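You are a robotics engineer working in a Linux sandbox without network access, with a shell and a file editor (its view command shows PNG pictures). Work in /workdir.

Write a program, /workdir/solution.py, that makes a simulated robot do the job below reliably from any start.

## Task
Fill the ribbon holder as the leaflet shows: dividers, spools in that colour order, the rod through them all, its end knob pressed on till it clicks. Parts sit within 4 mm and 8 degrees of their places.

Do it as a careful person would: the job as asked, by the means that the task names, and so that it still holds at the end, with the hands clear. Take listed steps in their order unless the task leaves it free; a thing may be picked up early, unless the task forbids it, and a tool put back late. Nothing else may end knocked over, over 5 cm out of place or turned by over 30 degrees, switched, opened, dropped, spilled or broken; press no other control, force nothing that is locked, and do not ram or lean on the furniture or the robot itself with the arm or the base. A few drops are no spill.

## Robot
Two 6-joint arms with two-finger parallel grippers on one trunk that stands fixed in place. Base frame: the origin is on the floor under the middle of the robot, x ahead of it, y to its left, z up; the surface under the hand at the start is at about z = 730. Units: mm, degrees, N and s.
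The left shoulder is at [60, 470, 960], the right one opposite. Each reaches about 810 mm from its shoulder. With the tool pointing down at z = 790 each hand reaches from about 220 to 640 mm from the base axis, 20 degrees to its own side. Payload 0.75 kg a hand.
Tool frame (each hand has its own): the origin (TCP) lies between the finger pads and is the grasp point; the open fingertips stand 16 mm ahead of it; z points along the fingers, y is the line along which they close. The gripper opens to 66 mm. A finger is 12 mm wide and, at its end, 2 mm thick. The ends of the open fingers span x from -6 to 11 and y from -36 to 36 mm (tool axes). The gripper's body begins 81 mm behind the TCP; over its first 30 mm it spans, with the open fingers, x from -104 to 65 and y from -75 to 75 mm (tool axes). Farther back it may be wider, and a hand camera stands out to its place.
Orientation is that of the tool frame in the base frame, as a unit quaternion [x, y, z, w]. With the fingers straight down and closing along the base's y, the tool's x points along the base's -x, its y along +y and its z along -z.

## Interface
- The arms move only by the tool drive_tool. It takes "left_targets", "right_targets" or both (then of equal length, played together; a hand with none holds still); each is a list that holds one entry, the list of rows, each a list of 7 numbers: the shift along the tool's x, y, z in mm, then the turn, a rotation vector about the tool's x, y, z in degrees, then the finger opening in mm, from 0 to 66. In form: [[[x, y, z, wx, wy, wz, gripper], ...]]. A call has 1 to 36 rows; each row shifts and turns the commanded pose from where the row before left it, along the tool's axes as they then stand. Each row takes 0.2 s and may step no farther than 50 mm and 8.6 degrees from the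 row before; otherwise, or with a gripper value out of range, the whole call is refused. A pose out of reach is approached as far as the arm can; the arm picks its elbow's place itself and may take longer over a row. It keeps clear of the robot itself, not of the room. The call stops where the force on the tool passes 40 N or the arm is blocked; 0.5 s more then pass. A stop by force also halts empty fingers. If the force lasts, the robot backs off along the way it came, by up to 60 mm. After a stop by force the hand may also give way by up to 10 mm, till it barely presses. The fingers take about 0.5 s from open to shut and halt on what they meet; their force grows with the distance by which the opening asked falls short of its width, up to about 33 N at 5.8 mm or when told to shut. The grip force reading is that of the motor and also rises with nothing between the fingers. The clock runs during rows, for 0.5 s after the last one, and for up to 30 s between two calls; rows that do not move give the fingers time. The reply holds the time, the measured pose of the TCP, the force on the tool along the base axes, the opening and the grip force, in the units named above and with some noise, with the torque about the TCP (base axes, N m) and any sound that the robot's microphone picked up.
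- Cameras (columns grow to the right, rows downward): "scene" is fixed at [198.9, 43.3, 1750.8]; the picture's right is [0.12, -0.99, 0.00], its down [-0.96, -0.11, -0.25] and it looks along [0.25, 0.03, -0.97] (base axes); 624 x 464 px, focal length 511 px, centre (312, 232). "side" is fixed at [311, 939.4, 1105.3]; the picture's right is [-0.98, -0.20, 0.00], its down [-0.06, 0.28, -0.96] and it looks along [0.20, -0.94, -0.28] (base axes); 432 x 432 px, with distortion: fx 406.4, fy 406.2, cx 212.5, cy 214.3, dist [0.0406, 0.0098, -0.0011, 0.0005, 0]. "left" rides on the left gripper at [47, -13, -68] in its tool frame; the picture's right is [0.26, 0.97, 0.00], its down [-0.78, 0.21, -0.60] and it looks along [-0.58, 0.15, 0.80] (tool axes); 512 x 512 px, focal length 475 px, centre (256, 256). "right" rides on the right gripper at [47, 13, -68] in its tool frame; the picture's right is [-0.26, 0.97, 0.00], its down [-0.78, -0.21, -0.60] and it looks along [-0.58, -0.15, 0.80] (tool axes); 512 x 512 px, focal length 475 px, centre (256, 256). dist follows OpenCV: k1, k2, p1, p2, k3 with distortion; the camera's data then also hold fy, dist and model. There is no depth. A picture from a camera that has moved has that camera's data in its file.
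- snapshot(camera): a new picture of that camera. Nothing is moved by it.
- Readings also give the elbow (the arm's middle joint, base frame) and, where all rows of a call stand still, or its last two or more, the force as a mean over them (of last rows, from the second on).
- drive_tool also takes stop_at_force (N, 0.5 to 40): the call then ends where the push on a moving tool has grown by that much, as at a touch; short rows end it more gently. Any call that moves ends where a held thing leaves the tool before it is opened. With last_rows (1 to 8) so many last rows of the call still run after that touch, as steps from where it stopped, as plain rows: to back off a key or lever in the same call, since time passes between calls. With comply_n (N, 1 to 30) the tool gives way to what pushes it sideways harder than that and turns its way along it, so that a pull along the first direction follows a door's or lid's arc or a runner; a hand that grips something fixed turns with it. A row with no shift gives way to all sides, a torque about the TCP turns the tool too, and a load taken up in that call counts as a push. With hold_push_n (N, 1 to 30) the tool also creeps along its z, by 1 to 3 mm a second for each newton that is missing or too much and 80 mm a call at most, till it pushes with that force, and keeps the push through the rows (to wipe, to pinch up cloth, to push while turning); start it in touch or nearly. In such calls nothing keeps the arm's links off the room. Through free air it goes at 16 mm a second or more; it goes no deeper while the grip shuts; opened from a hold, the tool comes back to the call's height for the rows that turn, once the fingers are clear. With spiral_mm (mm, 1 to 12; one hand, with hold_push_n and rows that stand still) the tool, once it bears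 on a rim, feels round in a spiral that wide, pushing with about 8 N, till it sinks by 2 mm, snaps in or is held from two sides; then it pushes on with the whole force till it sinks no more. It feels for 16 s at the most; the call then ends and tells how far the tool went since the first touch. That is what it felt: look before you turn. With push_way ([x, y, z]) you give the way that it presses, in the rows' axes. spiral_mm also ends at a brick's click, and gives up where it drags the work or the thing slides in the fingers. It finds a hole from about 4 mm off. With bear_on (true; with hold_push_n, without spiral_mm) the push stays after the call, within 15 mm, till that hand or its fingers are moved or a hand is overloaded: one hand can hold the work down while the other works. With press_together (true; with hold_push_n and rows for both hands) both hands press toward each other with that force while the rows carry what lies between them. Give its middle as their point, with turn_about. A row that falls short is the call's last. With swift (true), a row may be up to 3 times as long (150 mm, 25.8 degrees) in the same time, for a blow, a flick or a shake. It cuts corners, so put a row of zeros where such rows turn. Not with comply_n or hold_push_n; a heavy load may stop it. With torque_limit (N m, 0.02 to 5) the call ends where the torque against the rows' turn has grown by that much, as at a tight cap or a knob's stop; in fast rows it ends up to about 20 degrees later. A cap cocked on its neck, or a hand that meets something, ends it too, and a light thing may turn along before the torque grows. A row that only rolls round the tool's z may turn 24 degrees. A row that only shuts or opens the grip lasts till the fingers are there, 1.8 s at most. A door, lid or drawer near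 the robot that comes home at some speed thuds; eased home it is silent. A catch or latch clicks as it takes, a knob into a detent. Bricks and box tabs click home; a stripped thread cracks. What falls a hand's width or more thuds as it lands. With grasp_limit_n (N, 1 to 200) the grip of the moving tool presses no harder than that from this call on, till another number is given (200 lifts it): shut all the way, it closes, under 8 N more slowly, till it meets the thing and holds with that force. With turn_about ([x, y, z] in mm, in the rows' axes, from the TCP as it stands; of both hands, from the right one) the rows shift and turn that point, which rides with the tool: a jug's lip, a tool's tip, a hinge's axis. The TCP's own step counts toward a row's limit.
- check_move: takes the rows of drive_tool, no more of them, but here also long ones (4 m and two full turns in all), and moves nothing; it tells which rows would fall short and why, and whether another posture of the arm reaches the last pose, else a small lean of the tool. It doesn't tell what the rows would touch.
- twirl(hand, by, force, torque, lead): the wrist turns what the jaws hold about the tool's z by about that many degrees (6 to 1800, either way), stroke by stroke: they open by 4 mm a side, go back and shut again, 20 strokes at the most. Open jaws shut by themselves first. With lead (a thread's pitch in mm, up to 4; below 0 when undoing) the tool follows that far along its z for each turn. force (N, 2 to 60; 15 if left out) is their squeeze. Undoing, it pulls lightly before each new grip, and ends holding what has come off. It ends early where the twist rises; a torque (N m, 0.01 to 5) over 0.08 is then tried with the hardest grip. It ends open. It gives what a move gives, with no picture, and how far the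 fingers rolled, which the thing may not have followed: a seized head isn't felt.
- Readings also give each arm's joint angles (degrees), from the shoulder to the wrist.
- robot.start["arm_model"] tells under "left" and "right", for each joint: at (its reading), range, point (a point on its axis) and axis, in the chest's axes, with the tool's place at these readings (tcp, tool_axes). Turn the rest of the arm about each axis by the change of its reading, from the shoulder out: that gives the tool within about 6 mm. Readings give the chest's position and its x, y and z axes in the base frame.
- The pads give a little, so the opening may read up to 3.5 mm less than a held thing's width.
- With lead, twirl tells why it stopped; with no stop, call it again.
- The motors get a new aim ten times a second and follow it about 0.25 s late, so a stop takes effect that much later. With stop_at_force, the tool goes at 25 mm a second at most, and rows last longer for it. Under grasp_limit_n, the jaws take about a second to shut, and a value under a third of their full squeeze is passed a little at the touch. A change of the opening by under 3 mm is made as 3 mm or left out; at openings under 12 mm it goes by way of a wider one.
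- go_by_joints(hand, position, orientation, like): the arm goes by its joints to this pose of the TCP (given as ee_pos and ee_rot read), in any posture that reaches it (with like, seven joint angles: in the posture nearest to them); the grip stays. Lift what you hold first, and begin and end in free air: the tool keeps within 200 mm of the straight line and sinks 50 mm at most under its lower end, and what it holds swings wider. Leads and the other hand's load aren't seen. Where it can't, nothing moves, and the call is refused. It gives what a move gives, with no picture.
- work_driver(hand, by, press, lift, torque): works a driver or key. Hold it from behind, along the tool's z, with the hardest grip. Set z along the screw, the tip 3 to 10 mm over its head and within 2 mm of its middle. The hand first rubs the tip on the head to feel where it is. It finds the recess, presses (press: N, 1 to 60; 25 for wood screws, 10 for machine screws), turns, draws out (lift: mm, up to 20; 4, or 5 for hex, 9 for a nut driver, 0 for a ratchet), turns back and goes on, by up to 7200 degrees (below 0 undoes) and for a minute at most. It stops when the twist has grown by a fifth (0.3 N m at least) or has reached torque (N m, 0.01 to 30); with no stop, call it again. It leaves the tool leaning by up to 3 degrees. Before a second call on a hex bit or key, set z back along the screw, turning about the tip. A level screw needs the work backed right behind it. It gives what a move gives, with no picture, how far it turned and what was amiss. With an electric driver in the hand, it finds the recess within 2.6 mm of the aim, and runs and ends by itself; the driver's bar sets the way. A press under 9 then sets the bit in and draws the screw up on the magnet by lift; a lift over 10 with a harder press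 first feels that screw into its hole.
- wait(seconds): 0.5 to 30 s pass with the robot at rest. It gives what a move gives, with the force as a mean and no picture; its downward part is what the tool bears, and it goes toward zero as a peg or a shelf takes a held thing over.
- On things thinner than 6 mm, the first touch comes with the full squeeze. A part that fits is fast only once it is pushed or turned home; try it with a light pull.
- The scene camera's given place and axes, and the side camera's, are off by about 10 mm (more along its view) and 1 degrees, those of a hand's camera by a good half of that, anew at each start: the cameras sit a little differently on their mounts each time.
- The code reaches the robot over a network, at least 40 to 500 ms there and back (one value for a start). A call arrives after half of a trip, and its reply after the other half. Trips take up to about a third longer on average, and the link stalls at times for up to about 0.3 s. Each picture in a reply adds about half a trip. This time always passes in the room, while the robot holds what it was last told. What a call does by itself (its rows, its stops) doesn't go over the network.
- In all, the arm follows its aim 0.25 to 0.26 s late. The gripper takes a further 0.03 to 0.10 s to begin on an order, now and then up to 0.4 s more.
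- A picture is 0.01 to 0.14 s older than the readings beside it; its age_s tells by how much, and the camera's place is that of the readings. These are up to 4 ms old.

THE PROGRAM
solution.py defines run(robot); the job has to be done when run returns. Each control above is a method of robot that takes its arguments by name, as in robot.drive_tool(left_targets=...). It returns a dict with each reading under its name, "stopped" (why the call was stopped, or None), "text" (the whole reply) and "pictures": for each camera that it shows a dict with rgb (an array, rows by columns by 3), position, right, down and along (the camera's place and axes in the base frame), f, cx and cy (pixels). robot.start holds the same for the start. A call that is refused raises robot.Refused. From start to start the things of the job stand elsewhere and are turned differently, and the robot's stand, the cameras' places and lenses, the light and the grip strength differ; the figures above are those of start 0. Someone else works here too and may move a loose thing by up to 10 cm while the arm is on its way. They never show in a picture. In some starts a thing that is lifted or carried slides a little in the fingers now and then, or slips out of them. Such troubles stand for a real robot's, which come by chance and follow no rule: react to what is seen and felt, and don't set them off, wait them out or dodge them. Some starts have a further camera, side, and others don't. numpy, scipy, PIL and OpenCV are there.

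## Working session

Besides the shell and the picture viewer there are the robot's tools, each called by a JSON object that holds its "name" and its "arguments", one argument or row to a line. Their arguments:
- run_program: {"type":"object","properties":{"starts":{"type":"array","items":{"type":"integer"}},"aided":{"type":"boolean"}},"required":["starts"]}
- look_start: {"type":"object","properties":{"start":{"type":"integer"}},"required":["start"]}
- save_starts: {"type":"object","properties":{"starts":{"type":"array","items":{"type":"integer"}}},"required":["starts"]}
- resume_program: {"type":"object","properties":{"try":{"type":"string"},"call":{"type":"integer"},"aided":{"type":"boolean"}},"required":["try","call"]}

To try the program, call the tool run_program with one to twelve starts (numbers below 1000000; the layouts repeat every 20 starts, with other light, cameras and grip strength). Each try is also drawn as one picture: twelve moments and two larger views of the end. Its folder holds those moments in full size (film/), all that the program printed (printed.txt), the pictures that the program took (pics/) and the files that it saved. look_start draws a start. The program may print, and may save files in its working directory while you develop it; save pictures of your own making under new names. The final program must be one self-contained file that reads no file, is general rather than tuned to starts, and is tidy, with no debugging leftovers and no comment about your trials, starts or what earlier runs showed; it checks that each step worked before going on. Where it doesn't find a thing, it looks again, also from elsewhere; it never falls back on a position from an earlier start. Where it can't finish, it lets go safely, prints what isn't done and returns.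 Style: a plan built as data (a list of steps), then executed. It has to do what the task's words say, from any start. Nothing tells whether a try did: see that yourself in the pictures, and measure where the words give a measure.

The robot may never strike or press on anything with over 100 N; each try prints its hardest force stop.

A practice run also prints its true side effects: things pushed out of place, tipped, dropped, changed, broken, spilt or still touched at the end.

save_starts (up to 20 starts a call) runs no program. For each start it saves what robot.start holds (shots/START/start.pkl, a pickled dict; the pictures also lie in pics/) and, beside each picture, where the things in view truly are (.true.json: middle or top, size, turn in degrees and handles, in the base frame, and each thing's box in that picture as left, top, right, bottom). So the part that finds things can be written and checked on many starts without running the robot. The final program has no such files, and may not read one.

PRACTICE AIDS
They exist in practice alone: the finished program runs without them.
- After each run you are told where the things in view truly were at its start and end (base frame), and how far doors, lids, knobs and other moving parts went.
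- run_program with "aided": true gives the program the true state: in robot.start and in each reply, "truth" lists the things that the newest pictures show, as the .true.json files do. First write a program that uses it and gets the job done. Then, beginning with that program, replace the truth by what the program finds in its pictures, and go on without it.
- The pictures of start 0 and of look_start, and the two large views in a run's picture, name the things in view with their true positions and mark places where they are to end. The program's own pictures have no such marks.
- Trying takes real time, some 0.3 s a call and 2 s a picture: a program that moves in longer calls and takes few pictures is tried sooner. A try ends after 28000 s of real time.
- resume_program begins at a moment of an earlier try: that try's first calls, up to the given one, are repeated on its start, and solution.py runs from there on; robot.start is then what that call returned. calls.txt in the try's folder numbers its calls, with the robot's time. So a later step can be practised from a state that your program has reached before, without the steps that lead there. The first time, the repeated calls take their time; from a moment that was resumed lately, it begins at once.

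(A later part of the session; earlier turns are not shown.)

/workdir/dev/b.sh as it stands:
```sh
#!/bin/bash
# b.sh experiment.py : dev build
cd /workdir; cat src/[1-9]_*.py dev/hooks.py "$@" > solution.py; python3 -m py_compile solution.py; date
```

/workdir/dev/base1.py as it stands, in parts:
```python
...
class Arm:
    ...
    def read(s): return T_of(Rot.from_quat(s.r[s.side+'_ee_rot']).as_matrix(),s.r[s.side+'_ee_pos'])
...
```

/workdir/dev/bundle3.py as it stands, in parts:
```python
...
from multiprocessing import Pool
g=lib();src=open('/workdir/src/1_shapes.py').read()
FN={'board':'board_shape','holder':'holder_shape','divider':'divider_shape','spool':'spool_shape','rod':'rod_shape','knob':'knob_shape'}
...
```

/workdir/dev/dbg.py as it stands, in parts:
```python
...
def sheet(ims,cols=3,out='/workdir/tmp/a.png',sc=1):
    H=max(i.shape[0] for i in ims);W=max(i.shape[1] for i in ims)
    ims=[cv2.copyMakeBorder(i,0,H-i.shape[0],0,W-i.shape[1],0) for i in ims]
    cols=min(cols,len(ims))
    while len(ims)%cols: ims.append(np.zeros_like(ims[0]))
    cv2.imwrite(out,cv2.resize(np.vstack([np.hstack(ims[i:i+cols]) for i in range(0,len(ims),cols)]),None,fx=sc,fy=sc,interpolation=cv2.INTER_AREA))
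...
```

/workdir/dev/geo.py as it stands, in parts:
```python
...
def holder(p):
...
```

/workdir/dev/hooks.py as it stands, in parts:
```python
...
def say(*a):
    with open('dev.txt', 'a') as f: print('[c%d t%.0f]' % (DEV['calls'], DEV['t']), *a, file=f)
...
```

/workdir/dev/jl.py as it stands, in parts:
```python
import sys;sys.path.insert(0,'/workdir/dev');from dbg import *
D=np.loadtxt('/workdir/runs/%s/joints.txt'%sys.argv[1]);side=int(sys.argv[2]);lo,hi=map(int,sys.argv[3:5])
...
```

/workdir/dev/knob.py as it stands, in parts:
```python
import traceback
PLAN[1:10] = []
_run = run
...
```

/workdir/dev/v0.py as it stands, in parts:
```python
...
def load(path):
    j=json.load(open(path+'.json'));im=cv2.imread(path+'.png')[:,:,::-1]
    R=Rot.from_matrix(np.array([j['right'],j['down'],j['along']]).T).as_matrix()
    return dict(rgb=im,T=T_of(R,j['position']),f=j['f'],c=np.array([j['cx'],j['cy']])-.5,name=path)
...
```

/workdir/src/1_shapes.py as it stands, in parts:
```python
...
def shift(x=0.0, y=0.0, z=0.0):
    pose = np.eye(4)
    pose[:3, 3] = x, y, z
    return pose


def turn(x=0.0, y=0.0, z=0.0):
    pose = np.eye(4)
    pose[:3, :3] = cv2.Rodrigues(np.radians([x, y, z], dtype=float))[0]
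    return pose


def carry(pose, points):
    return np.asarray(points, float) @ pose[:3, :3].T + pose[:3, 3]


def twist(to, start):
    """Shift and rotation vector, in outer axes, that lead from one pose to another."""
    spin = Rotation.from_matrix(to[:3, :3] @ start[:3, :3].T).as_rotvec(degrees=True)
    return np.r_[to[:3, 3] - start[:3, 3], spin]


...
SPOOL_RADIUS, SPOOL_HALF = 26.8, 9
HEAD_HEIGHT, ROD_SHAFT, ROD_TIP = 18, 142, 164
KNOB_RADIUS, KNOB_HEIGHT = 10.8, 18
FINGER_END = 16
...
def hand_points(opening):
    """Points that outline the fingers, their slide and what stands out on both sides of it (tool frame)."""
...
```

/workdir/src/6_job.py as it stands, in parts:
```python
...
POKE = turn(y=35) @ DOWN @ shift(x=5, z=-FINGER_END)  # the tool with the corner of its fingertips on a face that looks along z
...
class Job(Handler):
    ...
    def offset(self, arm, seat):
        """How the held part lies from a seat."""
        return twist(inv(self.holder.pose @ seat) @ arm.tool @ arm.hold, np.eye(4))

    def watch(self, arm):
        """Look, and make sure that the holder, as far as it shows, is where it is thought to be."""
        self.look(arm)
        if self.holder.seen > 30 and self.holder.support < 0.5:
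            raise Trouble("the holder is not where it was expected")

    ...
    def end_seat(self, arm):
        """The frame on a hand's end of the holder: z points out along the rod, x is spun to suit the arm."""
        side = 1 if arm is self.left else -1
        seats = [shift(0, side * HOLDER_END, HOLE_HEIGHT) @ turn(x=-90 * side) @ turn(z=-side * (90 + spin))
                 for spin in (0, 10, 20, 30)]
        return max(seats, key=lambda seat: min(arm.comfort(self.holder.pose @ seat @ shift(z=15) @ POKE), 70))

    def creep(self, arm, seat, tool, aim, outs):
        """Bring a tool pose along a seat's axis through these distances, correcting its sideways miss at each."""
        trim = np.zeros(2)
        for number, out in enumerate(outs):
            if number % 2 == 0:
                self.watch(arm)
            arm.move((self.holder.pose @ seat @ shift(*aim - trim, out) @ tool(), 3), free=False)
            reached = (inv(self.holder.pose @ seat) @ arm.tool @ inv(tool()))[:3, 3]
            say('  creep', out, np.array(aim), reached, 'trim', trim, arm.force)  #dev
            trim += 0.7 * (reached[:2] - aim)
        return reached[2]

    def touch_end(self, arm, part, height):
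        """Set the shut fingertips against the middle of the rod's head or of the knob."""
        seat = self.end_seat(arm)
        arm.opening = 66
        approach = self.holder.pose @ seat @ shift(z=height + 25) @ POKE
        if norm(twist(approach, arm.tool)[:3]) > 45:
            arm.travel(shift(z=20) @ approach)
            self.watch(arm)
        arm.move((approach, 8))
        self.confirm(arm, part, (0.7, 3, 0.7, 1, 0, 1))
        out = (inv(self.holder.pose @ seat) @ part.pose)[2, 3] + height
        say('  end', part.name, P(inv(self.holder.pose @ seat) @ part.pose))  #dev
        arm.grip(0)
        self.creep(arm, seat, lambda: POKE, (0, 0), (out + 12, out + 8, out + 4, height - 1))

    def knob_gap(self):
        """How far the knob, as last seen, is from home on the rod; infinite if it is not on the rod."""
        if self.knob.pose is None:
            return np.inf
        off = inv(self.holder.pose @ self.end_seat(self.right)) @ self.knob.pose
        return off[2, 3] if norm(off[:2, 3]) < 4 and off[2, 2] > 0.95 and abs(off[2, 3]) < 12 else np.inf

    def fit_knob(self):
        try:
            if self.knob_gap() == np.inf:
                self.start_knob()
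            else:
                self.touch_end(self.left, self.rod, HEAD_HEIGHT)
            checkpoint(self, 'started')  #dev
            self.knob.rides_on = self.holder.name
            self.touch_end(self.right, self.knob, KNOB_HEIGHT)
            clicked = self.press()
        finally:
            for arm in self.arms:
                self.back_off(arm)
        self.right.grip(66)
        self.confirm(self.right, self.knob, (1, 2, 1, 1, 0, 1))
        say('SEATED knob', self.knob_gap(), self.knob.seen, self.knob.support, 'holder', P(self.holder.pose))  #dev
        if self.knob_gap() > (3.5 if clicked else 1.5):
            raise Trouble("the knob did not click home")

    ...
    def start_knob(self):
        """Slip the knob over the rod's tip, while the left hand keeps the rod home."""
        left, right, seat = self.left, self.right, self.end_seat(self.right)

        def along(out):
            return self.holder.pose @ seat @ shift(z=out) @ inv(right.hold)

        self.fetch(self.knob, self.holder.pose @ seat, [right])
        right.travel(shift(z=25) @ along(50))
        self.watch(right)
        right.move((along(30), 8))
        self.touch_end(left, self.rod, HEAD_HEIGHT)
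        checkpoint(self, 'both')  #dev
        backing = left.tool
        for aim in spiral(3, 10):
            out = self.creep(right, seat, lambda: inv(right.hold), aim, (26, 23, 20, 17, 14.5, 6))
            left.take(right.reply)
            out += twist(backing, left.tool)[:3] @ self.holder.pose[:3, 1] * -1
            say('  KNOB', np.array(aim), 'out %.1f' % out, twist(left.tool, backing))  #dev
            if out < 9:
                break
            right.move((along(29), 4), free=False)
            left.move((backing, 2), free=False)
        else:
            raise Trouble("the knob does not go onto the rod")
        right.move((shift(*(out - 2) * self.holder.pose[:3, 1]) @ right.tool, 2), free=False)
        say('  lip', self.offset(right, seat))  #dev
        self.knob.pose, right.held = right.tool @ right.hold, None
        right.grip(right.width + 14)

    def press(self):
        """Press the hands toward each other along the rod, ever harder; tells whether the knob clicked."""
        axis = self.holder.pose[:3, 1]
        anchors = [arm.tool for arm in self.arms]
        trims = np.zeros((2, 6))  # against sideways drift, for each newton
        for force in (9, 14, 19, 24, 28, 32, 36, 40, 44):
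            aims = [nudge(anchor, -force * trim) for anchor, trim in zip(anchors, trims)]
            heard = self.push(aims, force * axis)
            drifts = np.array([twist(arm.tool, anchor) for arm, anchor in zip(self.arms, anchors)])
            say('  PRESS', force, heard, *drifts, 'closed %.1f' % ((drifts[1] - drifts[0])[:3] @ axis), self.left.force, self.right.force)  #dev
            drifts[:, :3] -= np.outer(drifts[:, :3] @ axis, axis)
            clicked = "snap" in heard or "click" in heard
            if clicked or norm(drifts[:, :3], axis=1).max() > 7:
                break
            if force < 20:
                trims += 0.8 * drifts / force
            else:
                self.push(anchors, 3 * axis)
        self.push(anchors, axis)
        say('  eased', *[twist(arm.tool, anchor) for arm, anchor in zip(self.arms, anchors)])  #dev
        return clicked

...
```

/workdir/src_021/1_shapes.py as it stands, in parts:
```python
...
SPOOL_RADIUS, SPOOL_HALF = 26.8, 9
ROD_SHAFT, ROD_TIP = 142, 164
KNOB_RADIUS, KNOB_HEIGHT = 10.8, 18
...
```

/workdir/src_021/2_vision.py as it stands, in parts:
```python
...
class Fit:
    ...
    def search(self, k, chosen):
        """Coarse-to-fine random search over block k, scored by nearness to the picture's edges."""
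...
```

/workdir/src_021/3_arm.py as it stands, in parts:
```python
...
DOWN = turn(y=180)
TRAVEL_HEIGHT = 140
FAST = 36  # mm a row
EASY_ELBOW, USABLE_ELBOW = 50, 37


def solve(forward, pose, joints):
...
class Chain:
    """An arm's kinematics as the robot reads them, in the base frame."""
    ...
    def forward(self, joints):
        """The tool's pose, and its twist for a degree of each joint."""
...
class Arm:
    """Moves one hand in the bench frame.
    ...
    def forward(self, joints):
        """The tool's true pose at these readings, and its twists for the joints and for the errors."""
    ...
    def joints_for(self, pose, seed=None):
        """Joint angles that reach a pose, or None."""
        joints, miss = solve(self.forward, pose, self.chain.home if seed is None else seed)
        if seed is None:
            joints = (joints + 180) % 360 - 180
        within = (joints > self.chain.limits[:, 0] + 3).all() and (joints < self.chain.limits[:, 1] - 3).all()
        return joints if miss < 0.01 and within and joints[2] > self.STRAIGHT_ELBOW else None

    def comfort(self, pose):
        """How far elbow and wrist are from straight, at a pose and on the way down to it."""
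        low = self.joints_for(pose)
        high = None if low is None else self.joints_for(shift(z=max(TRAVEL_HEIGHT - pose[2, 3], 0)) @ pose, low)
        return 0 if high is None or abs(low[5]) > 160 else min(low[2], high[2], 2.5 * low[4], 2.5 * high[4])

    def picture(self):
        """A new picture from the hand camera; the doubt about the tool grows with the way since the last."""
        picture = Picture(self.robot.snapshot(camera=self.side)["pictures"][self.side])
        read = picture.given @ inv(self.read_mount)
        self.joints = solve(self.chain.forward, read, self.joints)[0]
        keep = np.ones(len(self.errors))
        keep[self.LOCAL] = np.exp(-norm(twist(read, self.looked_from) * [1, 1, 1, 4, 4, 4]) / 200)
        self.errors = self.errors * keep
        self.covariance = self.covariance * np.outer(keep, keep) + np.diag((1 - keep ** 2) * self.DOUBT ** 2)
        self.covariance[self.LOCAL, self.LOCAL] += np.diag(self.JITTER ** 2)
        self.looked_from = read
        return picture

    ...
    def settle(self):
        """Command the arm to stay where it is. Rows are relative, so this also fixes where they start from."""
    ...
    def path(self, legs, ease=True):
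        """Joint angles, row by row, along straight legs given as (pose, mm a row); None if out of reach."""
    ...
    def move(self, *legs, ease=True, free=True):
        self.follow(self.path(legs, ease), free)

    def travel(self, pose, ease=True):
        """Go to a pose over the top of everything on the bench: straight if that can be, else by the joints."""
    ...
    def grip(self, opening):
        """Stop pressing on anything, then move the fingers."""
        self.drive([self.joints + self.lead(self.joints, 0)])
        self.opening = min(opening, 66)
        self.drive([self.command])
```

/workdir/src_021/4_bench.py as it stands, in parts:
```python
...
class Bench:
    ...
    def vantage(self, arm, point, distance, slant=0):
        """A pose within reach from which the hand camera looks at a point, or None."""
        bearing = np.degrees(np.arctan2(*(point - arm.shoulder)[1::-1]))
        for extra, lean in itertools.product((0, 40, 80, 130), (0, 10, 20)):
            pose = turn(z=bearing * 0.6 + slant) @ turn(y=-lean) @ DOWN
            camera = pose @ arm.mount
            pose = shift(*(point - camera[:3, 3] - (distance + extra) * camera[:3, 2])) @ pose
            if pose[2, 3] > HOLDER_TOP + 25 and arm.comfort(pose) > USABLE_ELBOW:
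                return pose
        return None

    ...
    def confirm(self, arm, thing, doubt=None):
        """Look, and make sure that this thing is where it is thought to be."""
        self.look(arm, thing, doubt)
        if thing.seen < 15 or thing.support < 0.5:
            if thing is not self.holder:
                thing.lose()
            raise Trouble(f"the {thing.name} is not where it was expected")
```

View /workdir/tmp/a.png

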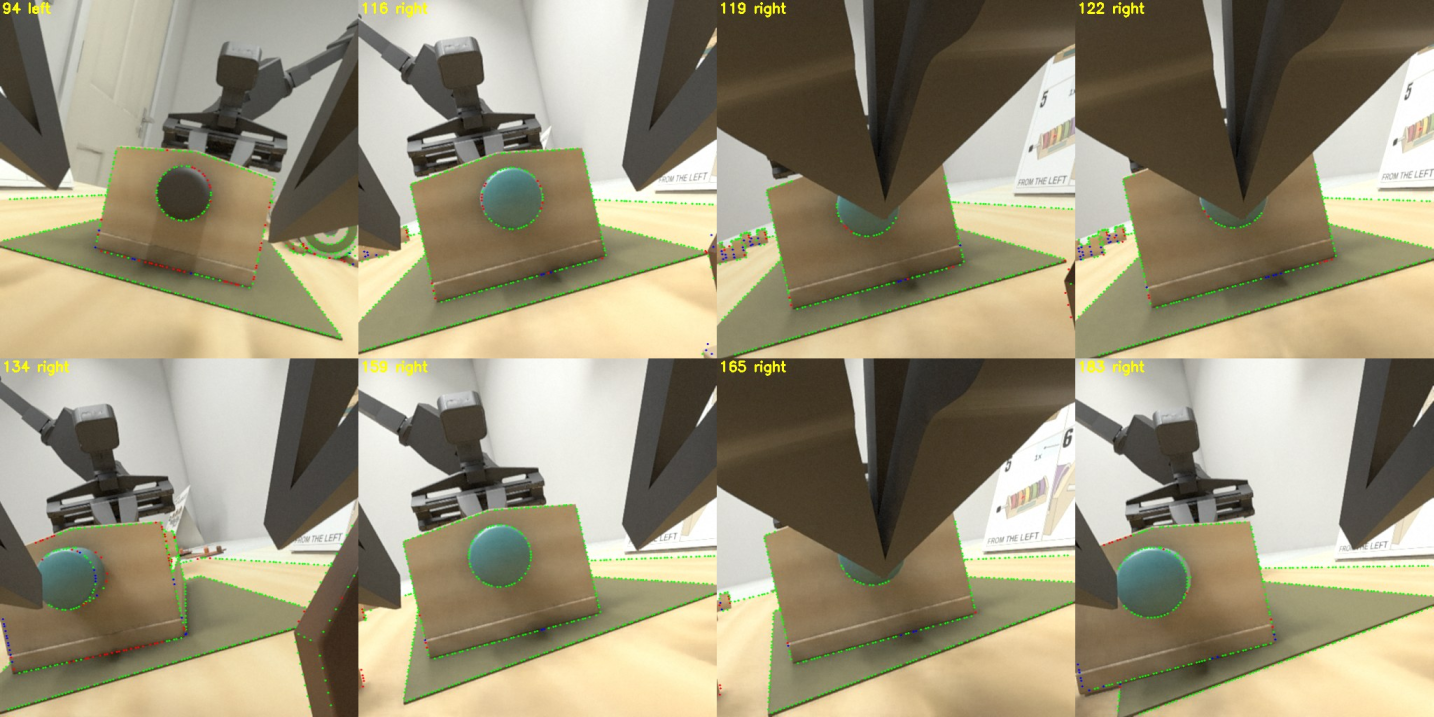

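View /workdir/runs/023_start14/film.png

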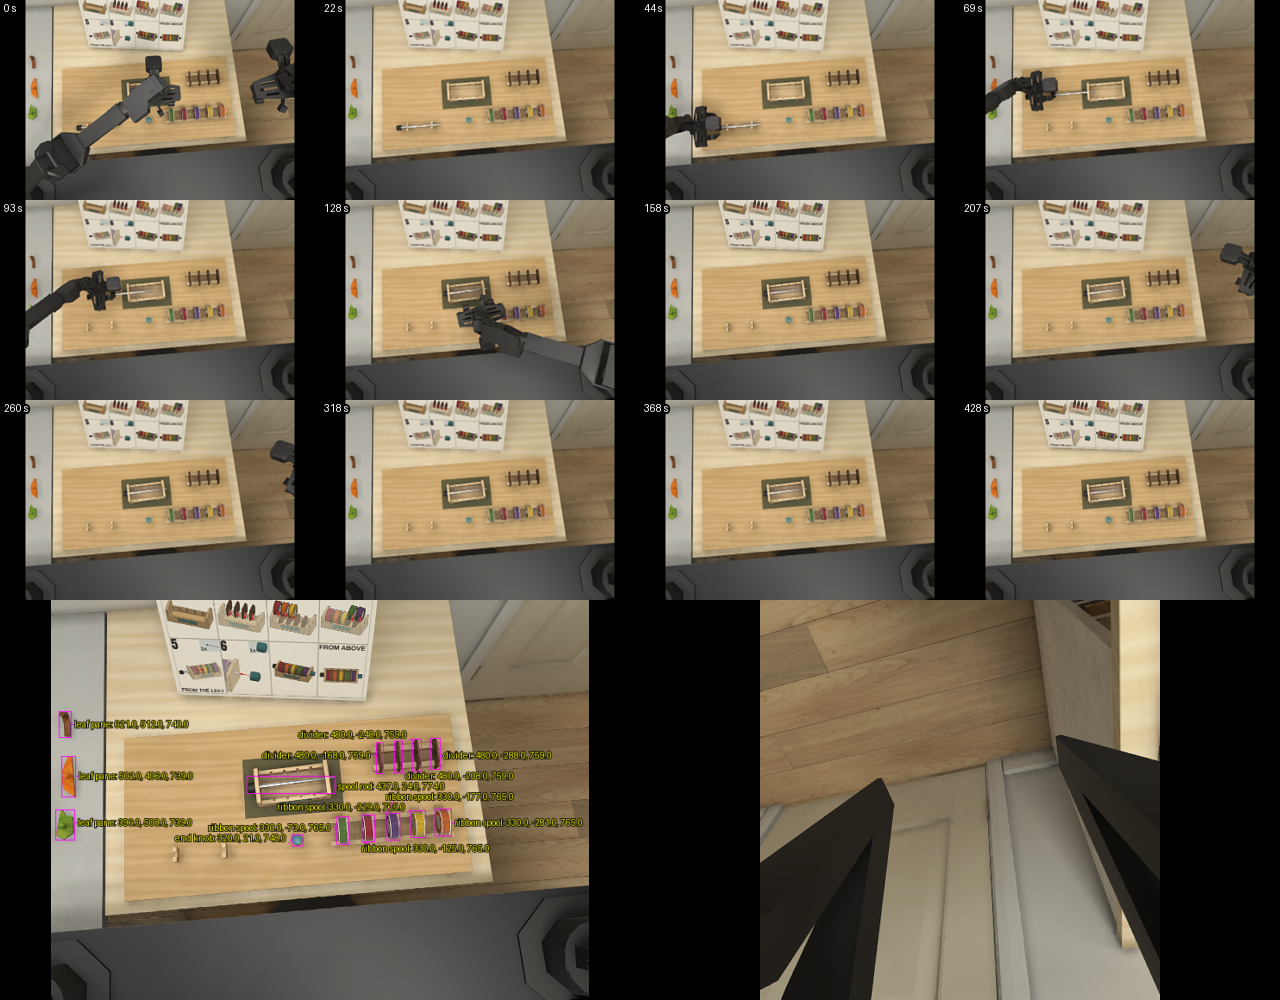

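```bash
cd /workdir; cat > dev/e14.py <<'EOF'

def run(robot):
    arms = [Arm(robot, s) for s in ('left', 'right')]
    rng = np.random.default_rng(0); OUT = []
    for arm, s in zip(arms, (1, -1)):
        arm.settle(); arm.move((shift(270, 500 * s, 980) @ DOWN, FAST), free=False); arm.settle()
    try:
      for arm, s in zip(arms, (1, -1)):
        n = 0
        while n < 330:
            pose = shift(rng.uniform(215, 400), s * rng.uniform(-250, 480), 739 + rng.uniform(12, 50)) @ turn(z=rng.uniform(-180, 180)) @ turn(y=-rng.uniform(-10, 55)) @ DOWN @ turn(z=180 * rng.integers(2))
            if arm.comfort(pose) < USABLE_ELBOW or arm.joints_for(shift(z=170) @ pose) is None: continue
            n += 1
            q1 = arm.joints_for(pose); q0 = arm.joints_for(shift(z=170) @ pose, q1)
            if q0 is None: continue
            qs = [arm.joints + (q0 - arm.joints) * k / 8 for k in range(1, 9)]
            poses = [arm.aim] + [arm.chain.forward(q)[0] for q in qs] + [shift(z=170 - 17 * k) @ pose for k in range(1, 11)]
            rows = [[*twist(inv(a) @ b, np.eye(4)).round(2).tolist(), 66.0] for a, b in zip(poses, poses[1:])]
            try: text = robot.check_move(**{arm.side + '_targets': [rows]})['text']
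            except robot.Refused as e: text = 'REFUSED ' + str(e)
            OUT.append(dict(side=arm.side, pose=pose, q=q1, text=text))
    finally: pickle.dump(OUT, open('out.pkl', 'wb'))
EOF
dev/b.sh dev/e14.py
```

```text
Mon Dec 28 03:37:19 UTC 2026
```

{"name": "run_program", "arguments": {
  "starts": [14],
  "aided": true
}}

```text
start 14: the program ran to its end; ended at 210 s after 666 calls; force stops 0; side effects: none; picture: runs/024_start14/film.png
truly, at the start (base frame, mm): ribbon spool middle [330.0, -125.0, 765.0], turned 0.0 degrees; ribbon spool middle [330.0, -281.0, 765.0], turned 0.0 degrees; ribbon spool middle [330.0, -229.0, 765.0], turned 0.0 degrees; ribbon spool middle [330.0, -73.0, 765.0], turned 0.0 degrees; ribbon spool middle [330.0, -177.0, 765.0], turned 0.0 degrees; divider middle [480.0, -168.0, 759.0], turned -90.0 degrees; divider middle [480.0, -208.0, 759.0], turned -90.0 degrees; divider middle [480.0, -248.0, 759.0], turned -90.0 degrees; divider middle [480.0, -288.0, 759.0], turned -90.0 degrees; spool rod middle [310.0, 224.0, 757.0], turned -179.0 degrees; end knob middle [320.0, 21.0, 748.0], turned 38.0 degrees; ribbon holder middle [440.0, 22.0, 767.0], turned -90.0 degrees; ribbon work board middle [400.0, 22.0, 744.0], turned -90.0 degrees; ribbon holder leaflet middle [741.0, 42.0, 863.0], turned -97.0 degrees
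truly, at the end (base frame, mm): ribbon spool middle [330.0, -125.0, 765.0], turned 0.0 degrees; ribbon spool middle [330.0, -281.0, 765.0], turned 0.0 degrees; ribbon spool middle [330.0, -229.0, 765.0], turned 0.0 degrees; ribbon spool middle [330.0, -73.0, 765.0], turned 0.0 degrees; ribbon spool middle [330.0, -177.0, 765.0], turned 0.0 degrees; divider middle [480.0, -168.0, 759.0], turned -90.0 degrees; divider middle [480.0, -208.0, 759.0], turned -90.0 degrees; divider middle [480.0, -248.0, 759.0], turned -90.0 degrees; divider middle [480.0, -288.0, 759.0], turned -90.0 degrees; spool rod middle [310.0, 224.0, 757.0], turned -179.0 degrees; end knob middle [320.0, 21.0, 748.0], turned 38.0 degrees; leaf pane middle [396.0, 508.0, 739.0], turned 0.0 degrees; leaf pane middle [502.0, 496.0, 739.0], turned 144.0 degrees; leaf pane middle [621.0, 512.0, 740.0], turned 86.0 degrees
```

```bash
cd /workdir; python3 - <<'EOF'
import pickle,re,collections
O=pickle.load(open('runs/024_start14/out.pkl','rb'))
print(len(O))
c=collections.Counter(re.sub(r'-?[\d.]+','#',o['text'])[:170] for o in O)
for k,v in c.most_common(8): print(v,k)
print([o['text'] for o in O if 'short' in o['text']][3][:900])
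EOF
```

```text
660
537 every row is in reach
17 right hand would fall short: row #, #, # (row #: the arm would meet the robot's body; short by # mm and # degrees; no clear posture reaches the last pose from here; it do
16 right hand would fall short: row #, #, #, # (row #: the arm would meet the robot's body; short by # mm and # degrees; no clear posture reaches the last pose from here; it
14 right hand would fall short: row #, # (row #: the arm would meet the robot's body; short by # mm and # degrees; no clear posture reaches the last pose from here; it does 
11 left hand would fall short: row # (row #: the arm would meet the robot's body; short by # mm and # degrees; no clear posture reaches the last pose from here; it does with
9 left hand would fall short: row #, # (row #: the arm would meet the robot's body; short by # mm and # degrees; no clear posture reaches the last pose from here; it does w
8 left hand would fall short: row #, #, # (row #: the arm would meet the robot's body; short by # mm and # degrees; no clear posture reaches the last pose from here; it doe
7 left hand would fall short: row #, #, #, # (row #: the arm would meet the robot's body; short by # mm and # degrees; no clear posture reaches the last pose from here; it 
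left hand would fall short: row 17, 18 (row 17: the arm would meet the robot's body; short by 6.0 mm and 0.0 degrees; no clear posture reaches the last pose from here; it does with the tool turned by [-10.0, 9.0, -7.0] degrees about the base axes)
```

```bash
cd /workdir; cat > dev/body.py <<'EOF'
import sys;sys.path.insert(0,'/workdir/dev');from dbg import *
import re
g=lib();globals().update(g)
O=pickle.load(open('runs/024_start14/out.pkl','rb'))
print({re.sub(r'row \d+: ','',m) for o in O for m in re.findall(r'\((row \d+: [^;]*);',o['text'])})
st=pickle.load(open('shots/14/start.pkl','rb'));CH={s:Chain(st,s) for s in('left','right')}
B=[];G=[]
for o in O:
    m=re.search(r'\(row (\d+): the arm would meet the robot.s body; short by ([\d.]+) mm',o['text'])
    if m and int(m[1])>8:
        z=170-17*(int(m[1])-8)+float(m[2]);B.append((o['side'],shift(z=z)@o['pose'],o['q']))
    elif 'every row' in o['text']: G.append((o['side'],o['pose'],o['q']))
    else: print(o['text'][:150],o['pose'][:3,3],o['q'])
print(len(B),len(G))
H=hand_points(66)
ims=[]
for name,pts in (('hand',H),('wrist',np.array([[0,0,-200.]])),('mid',np.array([[0,0,-130.]]))):
    im=np.full((500,500,3),255,np.uint8)
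    for L,c in((G,(0,160,0)),(B,(0,0,255))):
        for s,T,q in L:
            p=carry(T,pts);p=p[p[:,0].argmin()];cv2.circle(im,(int(p[0]*1.5),int((1020-p[2])*1.5)),2,c,-1)
    for x in range(0,330,50):cv2.putText(im,str(x),(int(x*1.5),495),0,.4,(0,0,0))
    for z in range(700,1020,50):cv2.putText(im,str(z),(0,int((1020-z)*1.5)),0,.4,(0,0,0))
    cv2.putText(im,name,(200,15),0,.6,(0,0,0));ims.append(im)
sheet(ims,3)
pickle.dump((B,G),open('tmp/body.pkl','wb'))
EOF
python3 dev/body.py
```

```text
{"the arm would meet the robot's body"}
left hand would fall short: row 8, 9, 10, 11, 12, 13, 14, 15, 16, 17, 18 (row 8: the arm would meet the robot's body; short by 2.0 mm and 4.0 degrees; [227.08 359.54 765.51] [-20.4   42.14 167.15 114.4   62.8  -33.16]
122 537
```

View /workdir/tmp/a.png

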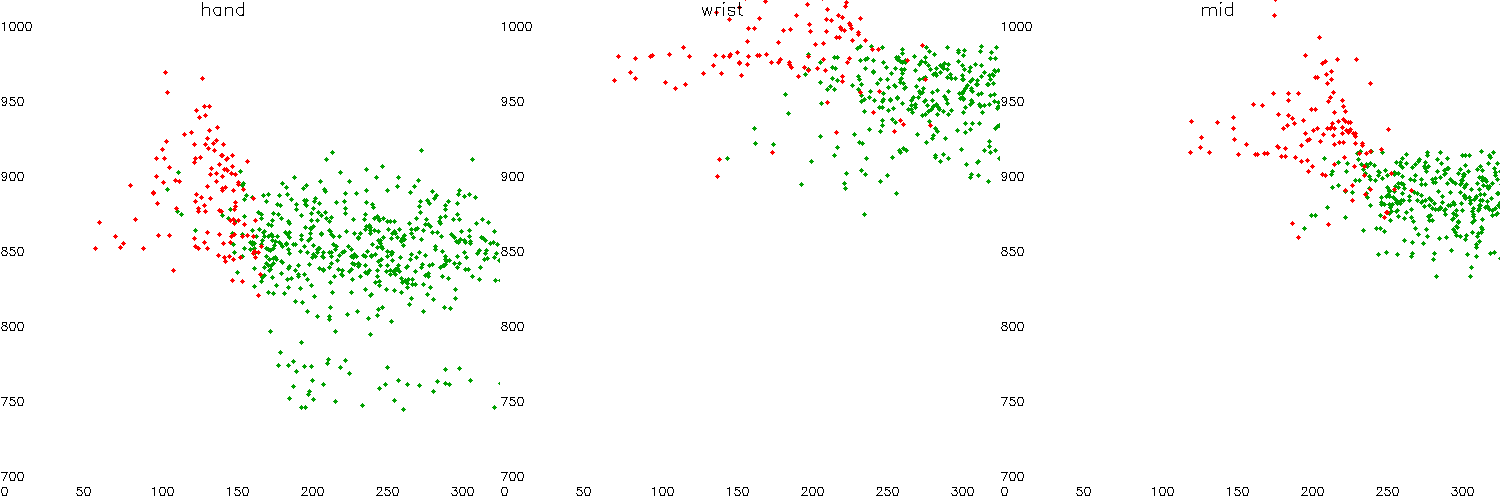

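```bash
cd /workdir; python3 - <<'EOF'
import sys;sys.path.insert(0,'/workdir/dev');from dbg import *
g=lib();globals().update(g)
B,G=pickle.load(open('tmp/body.pkl','rb'))
H=hand_points(66)
PB=np.array([carry(T,H) for s,T,q in B]);PG=np.array([carry(T,H) for s,T,q in G])
for X in (165,170,175,180,190):
    print(X,[(Z,int((~((PB[...,0]<X)&(PB[...,2]<Z)).any(1)).sum()),int(((PG[...,0]<X)&(PG[...,2]<Z)).any(1).sum())) for Z in (900,920,940,960,980,2000)])
EOF
```

```text
165 [(900, 16, 22), (920, 13, 22), (940, 11, 22), (960, 11, 22), (980, 11, 22), (2000, 11, 22)]
170 [(900, 9, 32), (920, 7, 32), (940, 6, 32), (960, 6, 32), (980, 6, 32), (2000, 6, 32)]
175 [(900, 2, 41), (920, 1, 41), (940, 0, 41), (960, 0, 41), (980, 0, 41), (2000, 0, 41)]
180 [(900, 2, 61), (920, 1, 61), (940, 0, 61), (960, 0, 61), (980, 0, 61), (2000, 0, 61)]
190 [(900, 2, 97), (920, 0, 97), (940, 0, 97), (960, 0, 97), (980, 0, 97), (2000, 0, 97)]
```

```bash
cd /workdir; python3 - <<'EOF'
s=open('src/3_arm.py').read()
old=s[s.index("    def comfort(self, pose):"):s.index("    def picture(self):")]
new='''    def comfort(self, pose):
        """How far elbow and wrist are from straight, at a pose and on the way down to it; 0 if it can't be had."""
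        low = self.joints_for(pose)
        high = None if low is None else self.joints_for(shift(z=max(TRAVEL_HEIGHT - pose[2, 3], 0)) @ pose, low)
        if high is None or abs(low[5]) > 160:
            return 0
        x, _, z = carry(self.chain.forward(low)[0], hand_points(66)).T
        return 0 if ((x < TRUNK_FRONT) & (z < TRUNK_TOP)).any() else min(low[2], high[2], 2.5 * low[4], 2.5 * high[4])

'''
s=s.replace(old,new).replace("EASY_ELBOW, USABLE_ELBOW = 50, 37\n","EASY_ELBOW, USABLE_ELBOW = 50, 37\nTRUNK_FRONT, TRUNK_TOP = 180, 945  # the robot's body with its margin, in the base frame\n")
open('src/3_arm.py','w').write(s)
s=open('src/4_bench.py').read()
s=s.replace("itertools.product((0, 40, 80, 130), (0, 10, 20))","itertools.product((0, 40, 80, 130), (0, 10, 20, -20))")
open('src/4_bench.py','w').write(s)
s=open('src/6_job.py').read()
old=s[s.index("    def touch_end("):s.index("    def knob_gap(")]
new='''    def touch_end(self, arm, part, gap):
        """Set the fingertips, a little apart, astride the middle of the rod's head or the knob, once that is within this gap."""
        seat = self.end_seat(arm)
        arm.opening = 66
        approach = self.holder.pose @ seat @ shift(z=KNOB_HEIGHT + 25) @ POKE
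        if norm(twist(approach, arm.tool)[:3]) > 45:
            arm.travel(shift(z=20) @ approach)
            self.watch(arm)
        arm.move((approach, 8))
        self.confirm(arm, part, (0.7, 3, 0.7, 1, 0, 1))
        out = (inv(self.holder.pose @ seat) @ part.pose)[2, 3]
        say('  end', part.name, (inv(self.holder.pose @ seat) @ part.pose)[:3, 3])  #dev
        arm.grip(12)
        self.creep(arm, seat, lambda: POKE, (0, 0), KNOB_HEIGHT + np.r_[out + 13, out + 10, out + 7, out + 4, min(out, gap) + 0.5])

'''
s=s.replace(old,new)
s=s.replace("self.touch_end(self.left, self.rod, HEAD_HEIGHT)","self.touch_end(self.left, self.rod, 0.5)").replace("self.touch_end(left, self.rod, HEAD_HEIGHT)","self.touch_end(left, self.rod, 0.5)").replace("self.touch_end(self.right, self.knob, KNOB_HEIGHT)","self.touch_end(self.right, self.knob, KNOB_LIP)")
s=s.replace("""        right.move((shift(*(out - 2) * self.holder.pose[:3, 1]) @ right.tool, 2), free=False)
        say('  lip', self.offset(right, seat))  #dev
""","")
s=s.replace("(26, 23, 20, 17, 14.5, 6)","(26, 23, 20, 17, 14.5, KNOB_LIP + 1)")
s=s.replace("say('  creep', out,","say('  creep %.1f' % out,")
s=s.replace("for force in (9, 14, 19, 24, 28, 32, 36, 40, 44):","for force in (6, 10, 14, 19, 24, 28, 32, 36, 40, 44):")
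s=s.replace("""            if force < 20:
                trims""","""            if force < 8:
                anchors = [arm.tool for arm in self.arms]
            elif force < 20:
                trims""")
s=s.replace("""            drifts[:, :3] -= np.outer""","""            if force in (6, 19): [self.robot.snapshot(camera=c) for c in ('left', 'right')]  #dev
            drifts[:, :3] -= np.outer""")
open('src/6_job.py','w').write(s)
s=open('src/1_shapes.py').read()
s=s.replace("HEAD_HEIGHT, ROD_SHAFT, ROD_TIP = 18, 142, 164","ROD_SHAFT, ROD_TIP = 142, 164").replace("KNOB_RADIUS, KNOB_HEIGHT = 10.8, 18","KNOB_RADIUS, KNOB_HEIGHT = 10.8, 18  # the rod's head is as large\nKNOB_LIP = 4.2  # how far from home the knob's catch begins")
open('src/1_shapes.py','w').write(s)
EOF
sed -i 's/^PLAN\[1:10\] = \[\]/PLAN[1:10] = []; ATTEMPTS = 2/' dev/knob.py; dev/b.sh dev/knob.py; cat dev/plan3.py | head -40
```

```text
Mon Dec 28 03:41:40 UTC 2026
import sys;sys.path.insert(0,'/workdir/dev');from reach import *
def job_for(n):
    T=[]
    for f in glob.glob('/workdir/shots/%d/pics/*.true.json'%n):
        d=json.load(open(f));T+=d if isinstance(d,list) else d.get('things',[])
    h=[t for t in T if t['name']=='ribbon holder'][0]['centre'];k=[t for t in T if t['name']=='end knob']
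    r=R();r.start=pickle.load(open('/workdir/shots/%d/start.pkl'%n,'rb'));b=Job(r)
    for a in b.arms: a.base=shift(-h[0],-h[1],-739)
    for d,y in zip(b.dividers,RACK_SLOTS): d.pose=shift(RACK_X,y)
    for j,s in enumerate(b.spools.values()): s.pose=shift(-110,-95-52*((j*2+n)%5),26.8)
    b.rod.pose=shift(-130,280,18.5);b.knob.pose=shift(k[0]['centre'][0]-h[0],k[0]['centre'][1]-h[1]) if k else shift(-100,50)
    return b,h
def goals(b):
    H=b.holder.pose
    return [(d,H@shift(0,y,8),b.arms) for d,y in zip(b.dividers,GROOVES)]+[(s,H@shift(0,y,34.8),b.arms) for s,y in zip(b.spools.values(),BAYS)]+[(b.rod,H@HEAD_SEAT,[b.left]),(b.knob,H@b.knob_seat(),[b.right])]
def plan(b,p,goal,arms):
    out=[];t=time.time()
    for _ in range(5):
        try: h,spot=b.route(p,goal,arms)
        except Trouble as e: out.append('FAIL');break
        tool=h.pose@h.grip.tool
        out.append('%s w%d o%d l%.0f/%.0f e%.0f'%(h.arm.side[0],h.grip.width,h.opening,np.degrees(np.arccos(-tool[2,2])),np.degrees(np.arccos(-h.grip.tool[2,2])),h.ease))
        if spot is None: break
        p.pose=spot.pose;out.append('>%s'%twist(spot.pose,np.eye(4)).round().astype(int)[[0,1,2,5]])
    return ' '.join(out)+' %.1fs'%(time.time()-t)
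if __name__=='__main__':
    for n in map(int,sys.argv[1:]):
        b,h=job_for(n);print('layout',n,h[:2])
        for p,goal,arms in goals(b):
            print('  ',p.name,plan(b,p,goal,arms));p.pose=goal
```

{"name": "run_program", "arguments": {
  "starts": [14,12,6],
  "aided": true
}}

```text
start 14: the program ran to its end; ended at 363 s after 224 calls; force stops 0; side effects: none; picture: runs/025_start14/film.png
truly, at the start (base frame, mm): ribbon spool middle [330.0, -125.0, 765.0], turned 0.0 degrees; ribbon spool middle [330.0, -281.0, 765.0], turned 0.0 degrees; ribbon spool middle [330.0, -229.0, 765.0], turned 0.0 degrees; ribbon spool middle [330.0, -73.0, 765.0], turned 0.0 degrees; ribbon spool middle [330.0, -177.0, 765.0], turned 0.0 degrees; divider middle [480.0, -168.0, 759.0], turned -90.0 degrees; divider middle [480.0, -208.0, 759.0], turned -90.0 degrees; divider middle [480.0, -248.0, 759.0], turned -90.0 degrees; divider middle [480.0, -288.0, 759.0], turned -90.0 degrees; spool rod middle [310.0, 224.0, 757.0], turned -179.0 degrees; end knob middle [320.0, 21.0, 748.0], turned 38.0 degrees; ribbon holder middle [440.0, 22.0, 767.0], turned -90.0 degrees; ribbon work board middle [400.0, 22.0, 744.0], turned -90.0 degrees; ribbon holder leaflet middle [741.0, 42.0, 863.0], turned -97.0 degrees
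truly, at the end (base frame, mm): ribbon spool middle [330.0, -125.0, 766.0], turned 0.0 degrees; ribbon spool middle [330.0, -281.0, 766.0], turned 0.0 degrees; ribbon spool middle [330.0, -229.0, 766.0], turned 0.0 degrees; ribbon spool middle [330.0, -73.0, 766.0], turned 0.0 degrees; ribbon spool middle [330.0, -177.0, 766.0], turned 0.0 degrees; divider middle [480.0, -168.0, 759.0], turned -90.0 degrees; divider middle [480.0, -208.0, 759.0], turned -90.0 degrees; divider middle [480.0, -248.0, 759.0], turned -90.0 degrees; divider middle [480.0, -288.0, 759.0], turned -90.0 degrees; spool rod middle [443.0, 19.0, 774.0], turned -136.0 degrees; end knob middle [456.0, -69.0, 774.0], turned -172.0 degrees; leaf pane middle [396.0, 508.0, 739.0], turned 0.0 degrees; leaf pane middle [502.0, 496.0, 739.0], turned 144.0 degrees; leaf pane middle [621.0, 512.0, 740.0], turned 86.0 degrees
Trying to press the knob on till it clicks: the knob did not click home.
Trying to press the knob on till it clicks: the knob did not click home.
Not done: press the knob on till it clicks.

start 12: the program ran to its end; ended at 312 s after 192 calls; force stops 0; side effects: none; picture: runs/025_start12/film.png
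truly, at the start (base frame, mm): ribbon spool middle [380.0, 25.0, 765.0], turned 0.0 degrees; ribbon spool middle [380.0, -131.0, 765.0], turned 0.0 degrees; ribbon spool middle [380.0, -79.0, 765.0], turned 0.0 degrees; ribbon spool middle [380.0, 77.0, 765.0], turned 0.0 degrees; ribbon spool middle [380.0, -27.0, 765.0], turned 0.0 degrees; divider middle [530.0, -18.0, 759.0], turned -90.0 degrees; divider middle [530.0, -58.0, 759.0], turned -90.0 degrees; divider middle [530.0, -98.0, 759.0], turned -90.0 degrees; divider middle [530.0, -138.0, 759.0], turned -90.0 degrees; spool rod middle [360.0, 374.0, 757.0], turned -179.0 degrees; end knob middle [402.0, 276.0, 748.0], turned -127.0 degrees; ribbon work board middle [450.0, 172.0, 744.0], turned -90.0 degrees; ribbon holder middle [490.0, 172.0, 767.0], turned -90.0 degrees
truly, at the end (base frame, mm): ribbon spool middle [380.0, 25.0, 765.0], turned 0.0 degrees; ribbon spool middle [380.0, -131.0, 765.0], turned 0.0 degrees; ribbon spool middle [380.0, -79.0, 765.0], turned 0.0 degrees; ribbon spool middle [380.0, 77.0, 765.0], turned 0.0 degrees; ribbon spool middle [380.0, -27.0, 765.0], turned 0.0 degrees; divider middle [530.0, -18.0, 759.0], turned -90.0 degrees; divider middle [530.0, -58.0, 759.0], turned -90.0 degrees; divider middle [530.0, -98.0, 759.0], turned -90.0 degrees; divider middle [530.0, -138.0, 759.0], turned -90.0 degrees; spool rod middle [491.0, 174.0, 774.0], turned -160.0 degrees; end knob middle [497.0, 85.0, 774.0], turned 4.0 degrees; leaf pane middle [446.0, 658.0, 739.0], turned 0.0 degrees; leaf pane middle [444.0, 742.0, 739.0], turned -94.0 degrees; leaf pane middle [552.0, 646.0, 739.0], turned 144.0 degrees; ribbon work board middle [450.0, 172.0, 744.0], turned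 -90.0 degrees
Trying to press the knob on till it clicks: the knob is not where it was expected.
Trying to press the knob on till it clicks: the knob did not click home.
Not done: press the knob on till it clicks.

start 6: the program ran to its end; ended at 219 s after 152 calls; force stops 0; side effects: none; picture: runs/025_start6/film.png
truly, at the start (base frame, mm): ribbon spool middle [380.0, -75.0, 765.0], turned 0.0 degrees; ribbon spool middle [380.0, -231.0, 765.0], turned 0.0 degrees; ribbon spool middle [380.0, -179.0, 765.0], turned 0.0 degrees; ribbon spool middle [380.0, -23.0, 765.0], turned 0.0 degrees; ribbon spool middle [380.0, -127.0, 765.0], turned 0.0 degrees; divider middle [530.0, -118.0, 759.0], turned -90.0 degrees; divider middle [530.0, -158.0, 759.0], turned -90.0 degrees; divider middle [530.0, -198.0, 759.0], turned -90.0 degrees; divider middle [530.0, -238.0, 759.0], turned -90.0 degrees; spool rod middle [360.0, 274.0, 757.0], turned -179.0 degrees; end knob middle [350.0, 47.0, 748.0], turned 52.0 degrees; ribbon work board middle [450.0, 72.0, 744.0], turned -90.0 degrees; ribbon holder middle [490.0, 72.0, 767.0], turned -90.0 degrees
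truly, at the end (base frame, mm): ribbon spool middle [380.0, -75.0, 765.0], turned 0.0 degrees; ribbon spool middle [380.0, -231.0, 765.0], turned 0.0 degrees; ribbon spool middle [380.0, -179.0, 765.0], turned 0.0 degrees; ribbon spool middle [380.0, -23.0, 765.0], turned 0.0 degrees; ribbon spool middle [380.0, -127.0, 765.0], turned 0.0 degrees; divider middle [530.0, -118.0, 759.0], turned -90.0 degrees; divider middle [530.0, -158.0, 759.0], turned -90.0 degrees; divider middle [530.0, -198.0, 759.0], turned -90.0 degrees; divider middle [530.0, -238.0, 759.0], turned -90.0 degrees; spool rod middle [490.0, 74.0, 774.0], turned -164.0 degrees; end knob middle [491.0, -16.0, 774.0], turned 0.0 degrees; leaf pane middle [446.0, 558.0, 739.0], turned 0.0 degrees; leaf pane middle [444.0, 642.0, 739.0], turned -94.0 degrees; leaf pane middle [552.0, 546.0, 739.0], turned 144.0 degrees; leaf pane middle [545.0, 624.0, 739.0], turned 38.0 degrees
truly, parts that move: card mailer right inner wall turns from 90 (shut) to 0 (open) degrees: 0 at the start, 0 to 0 on the way, 0 at the end
The ribbon holder is filled.
```

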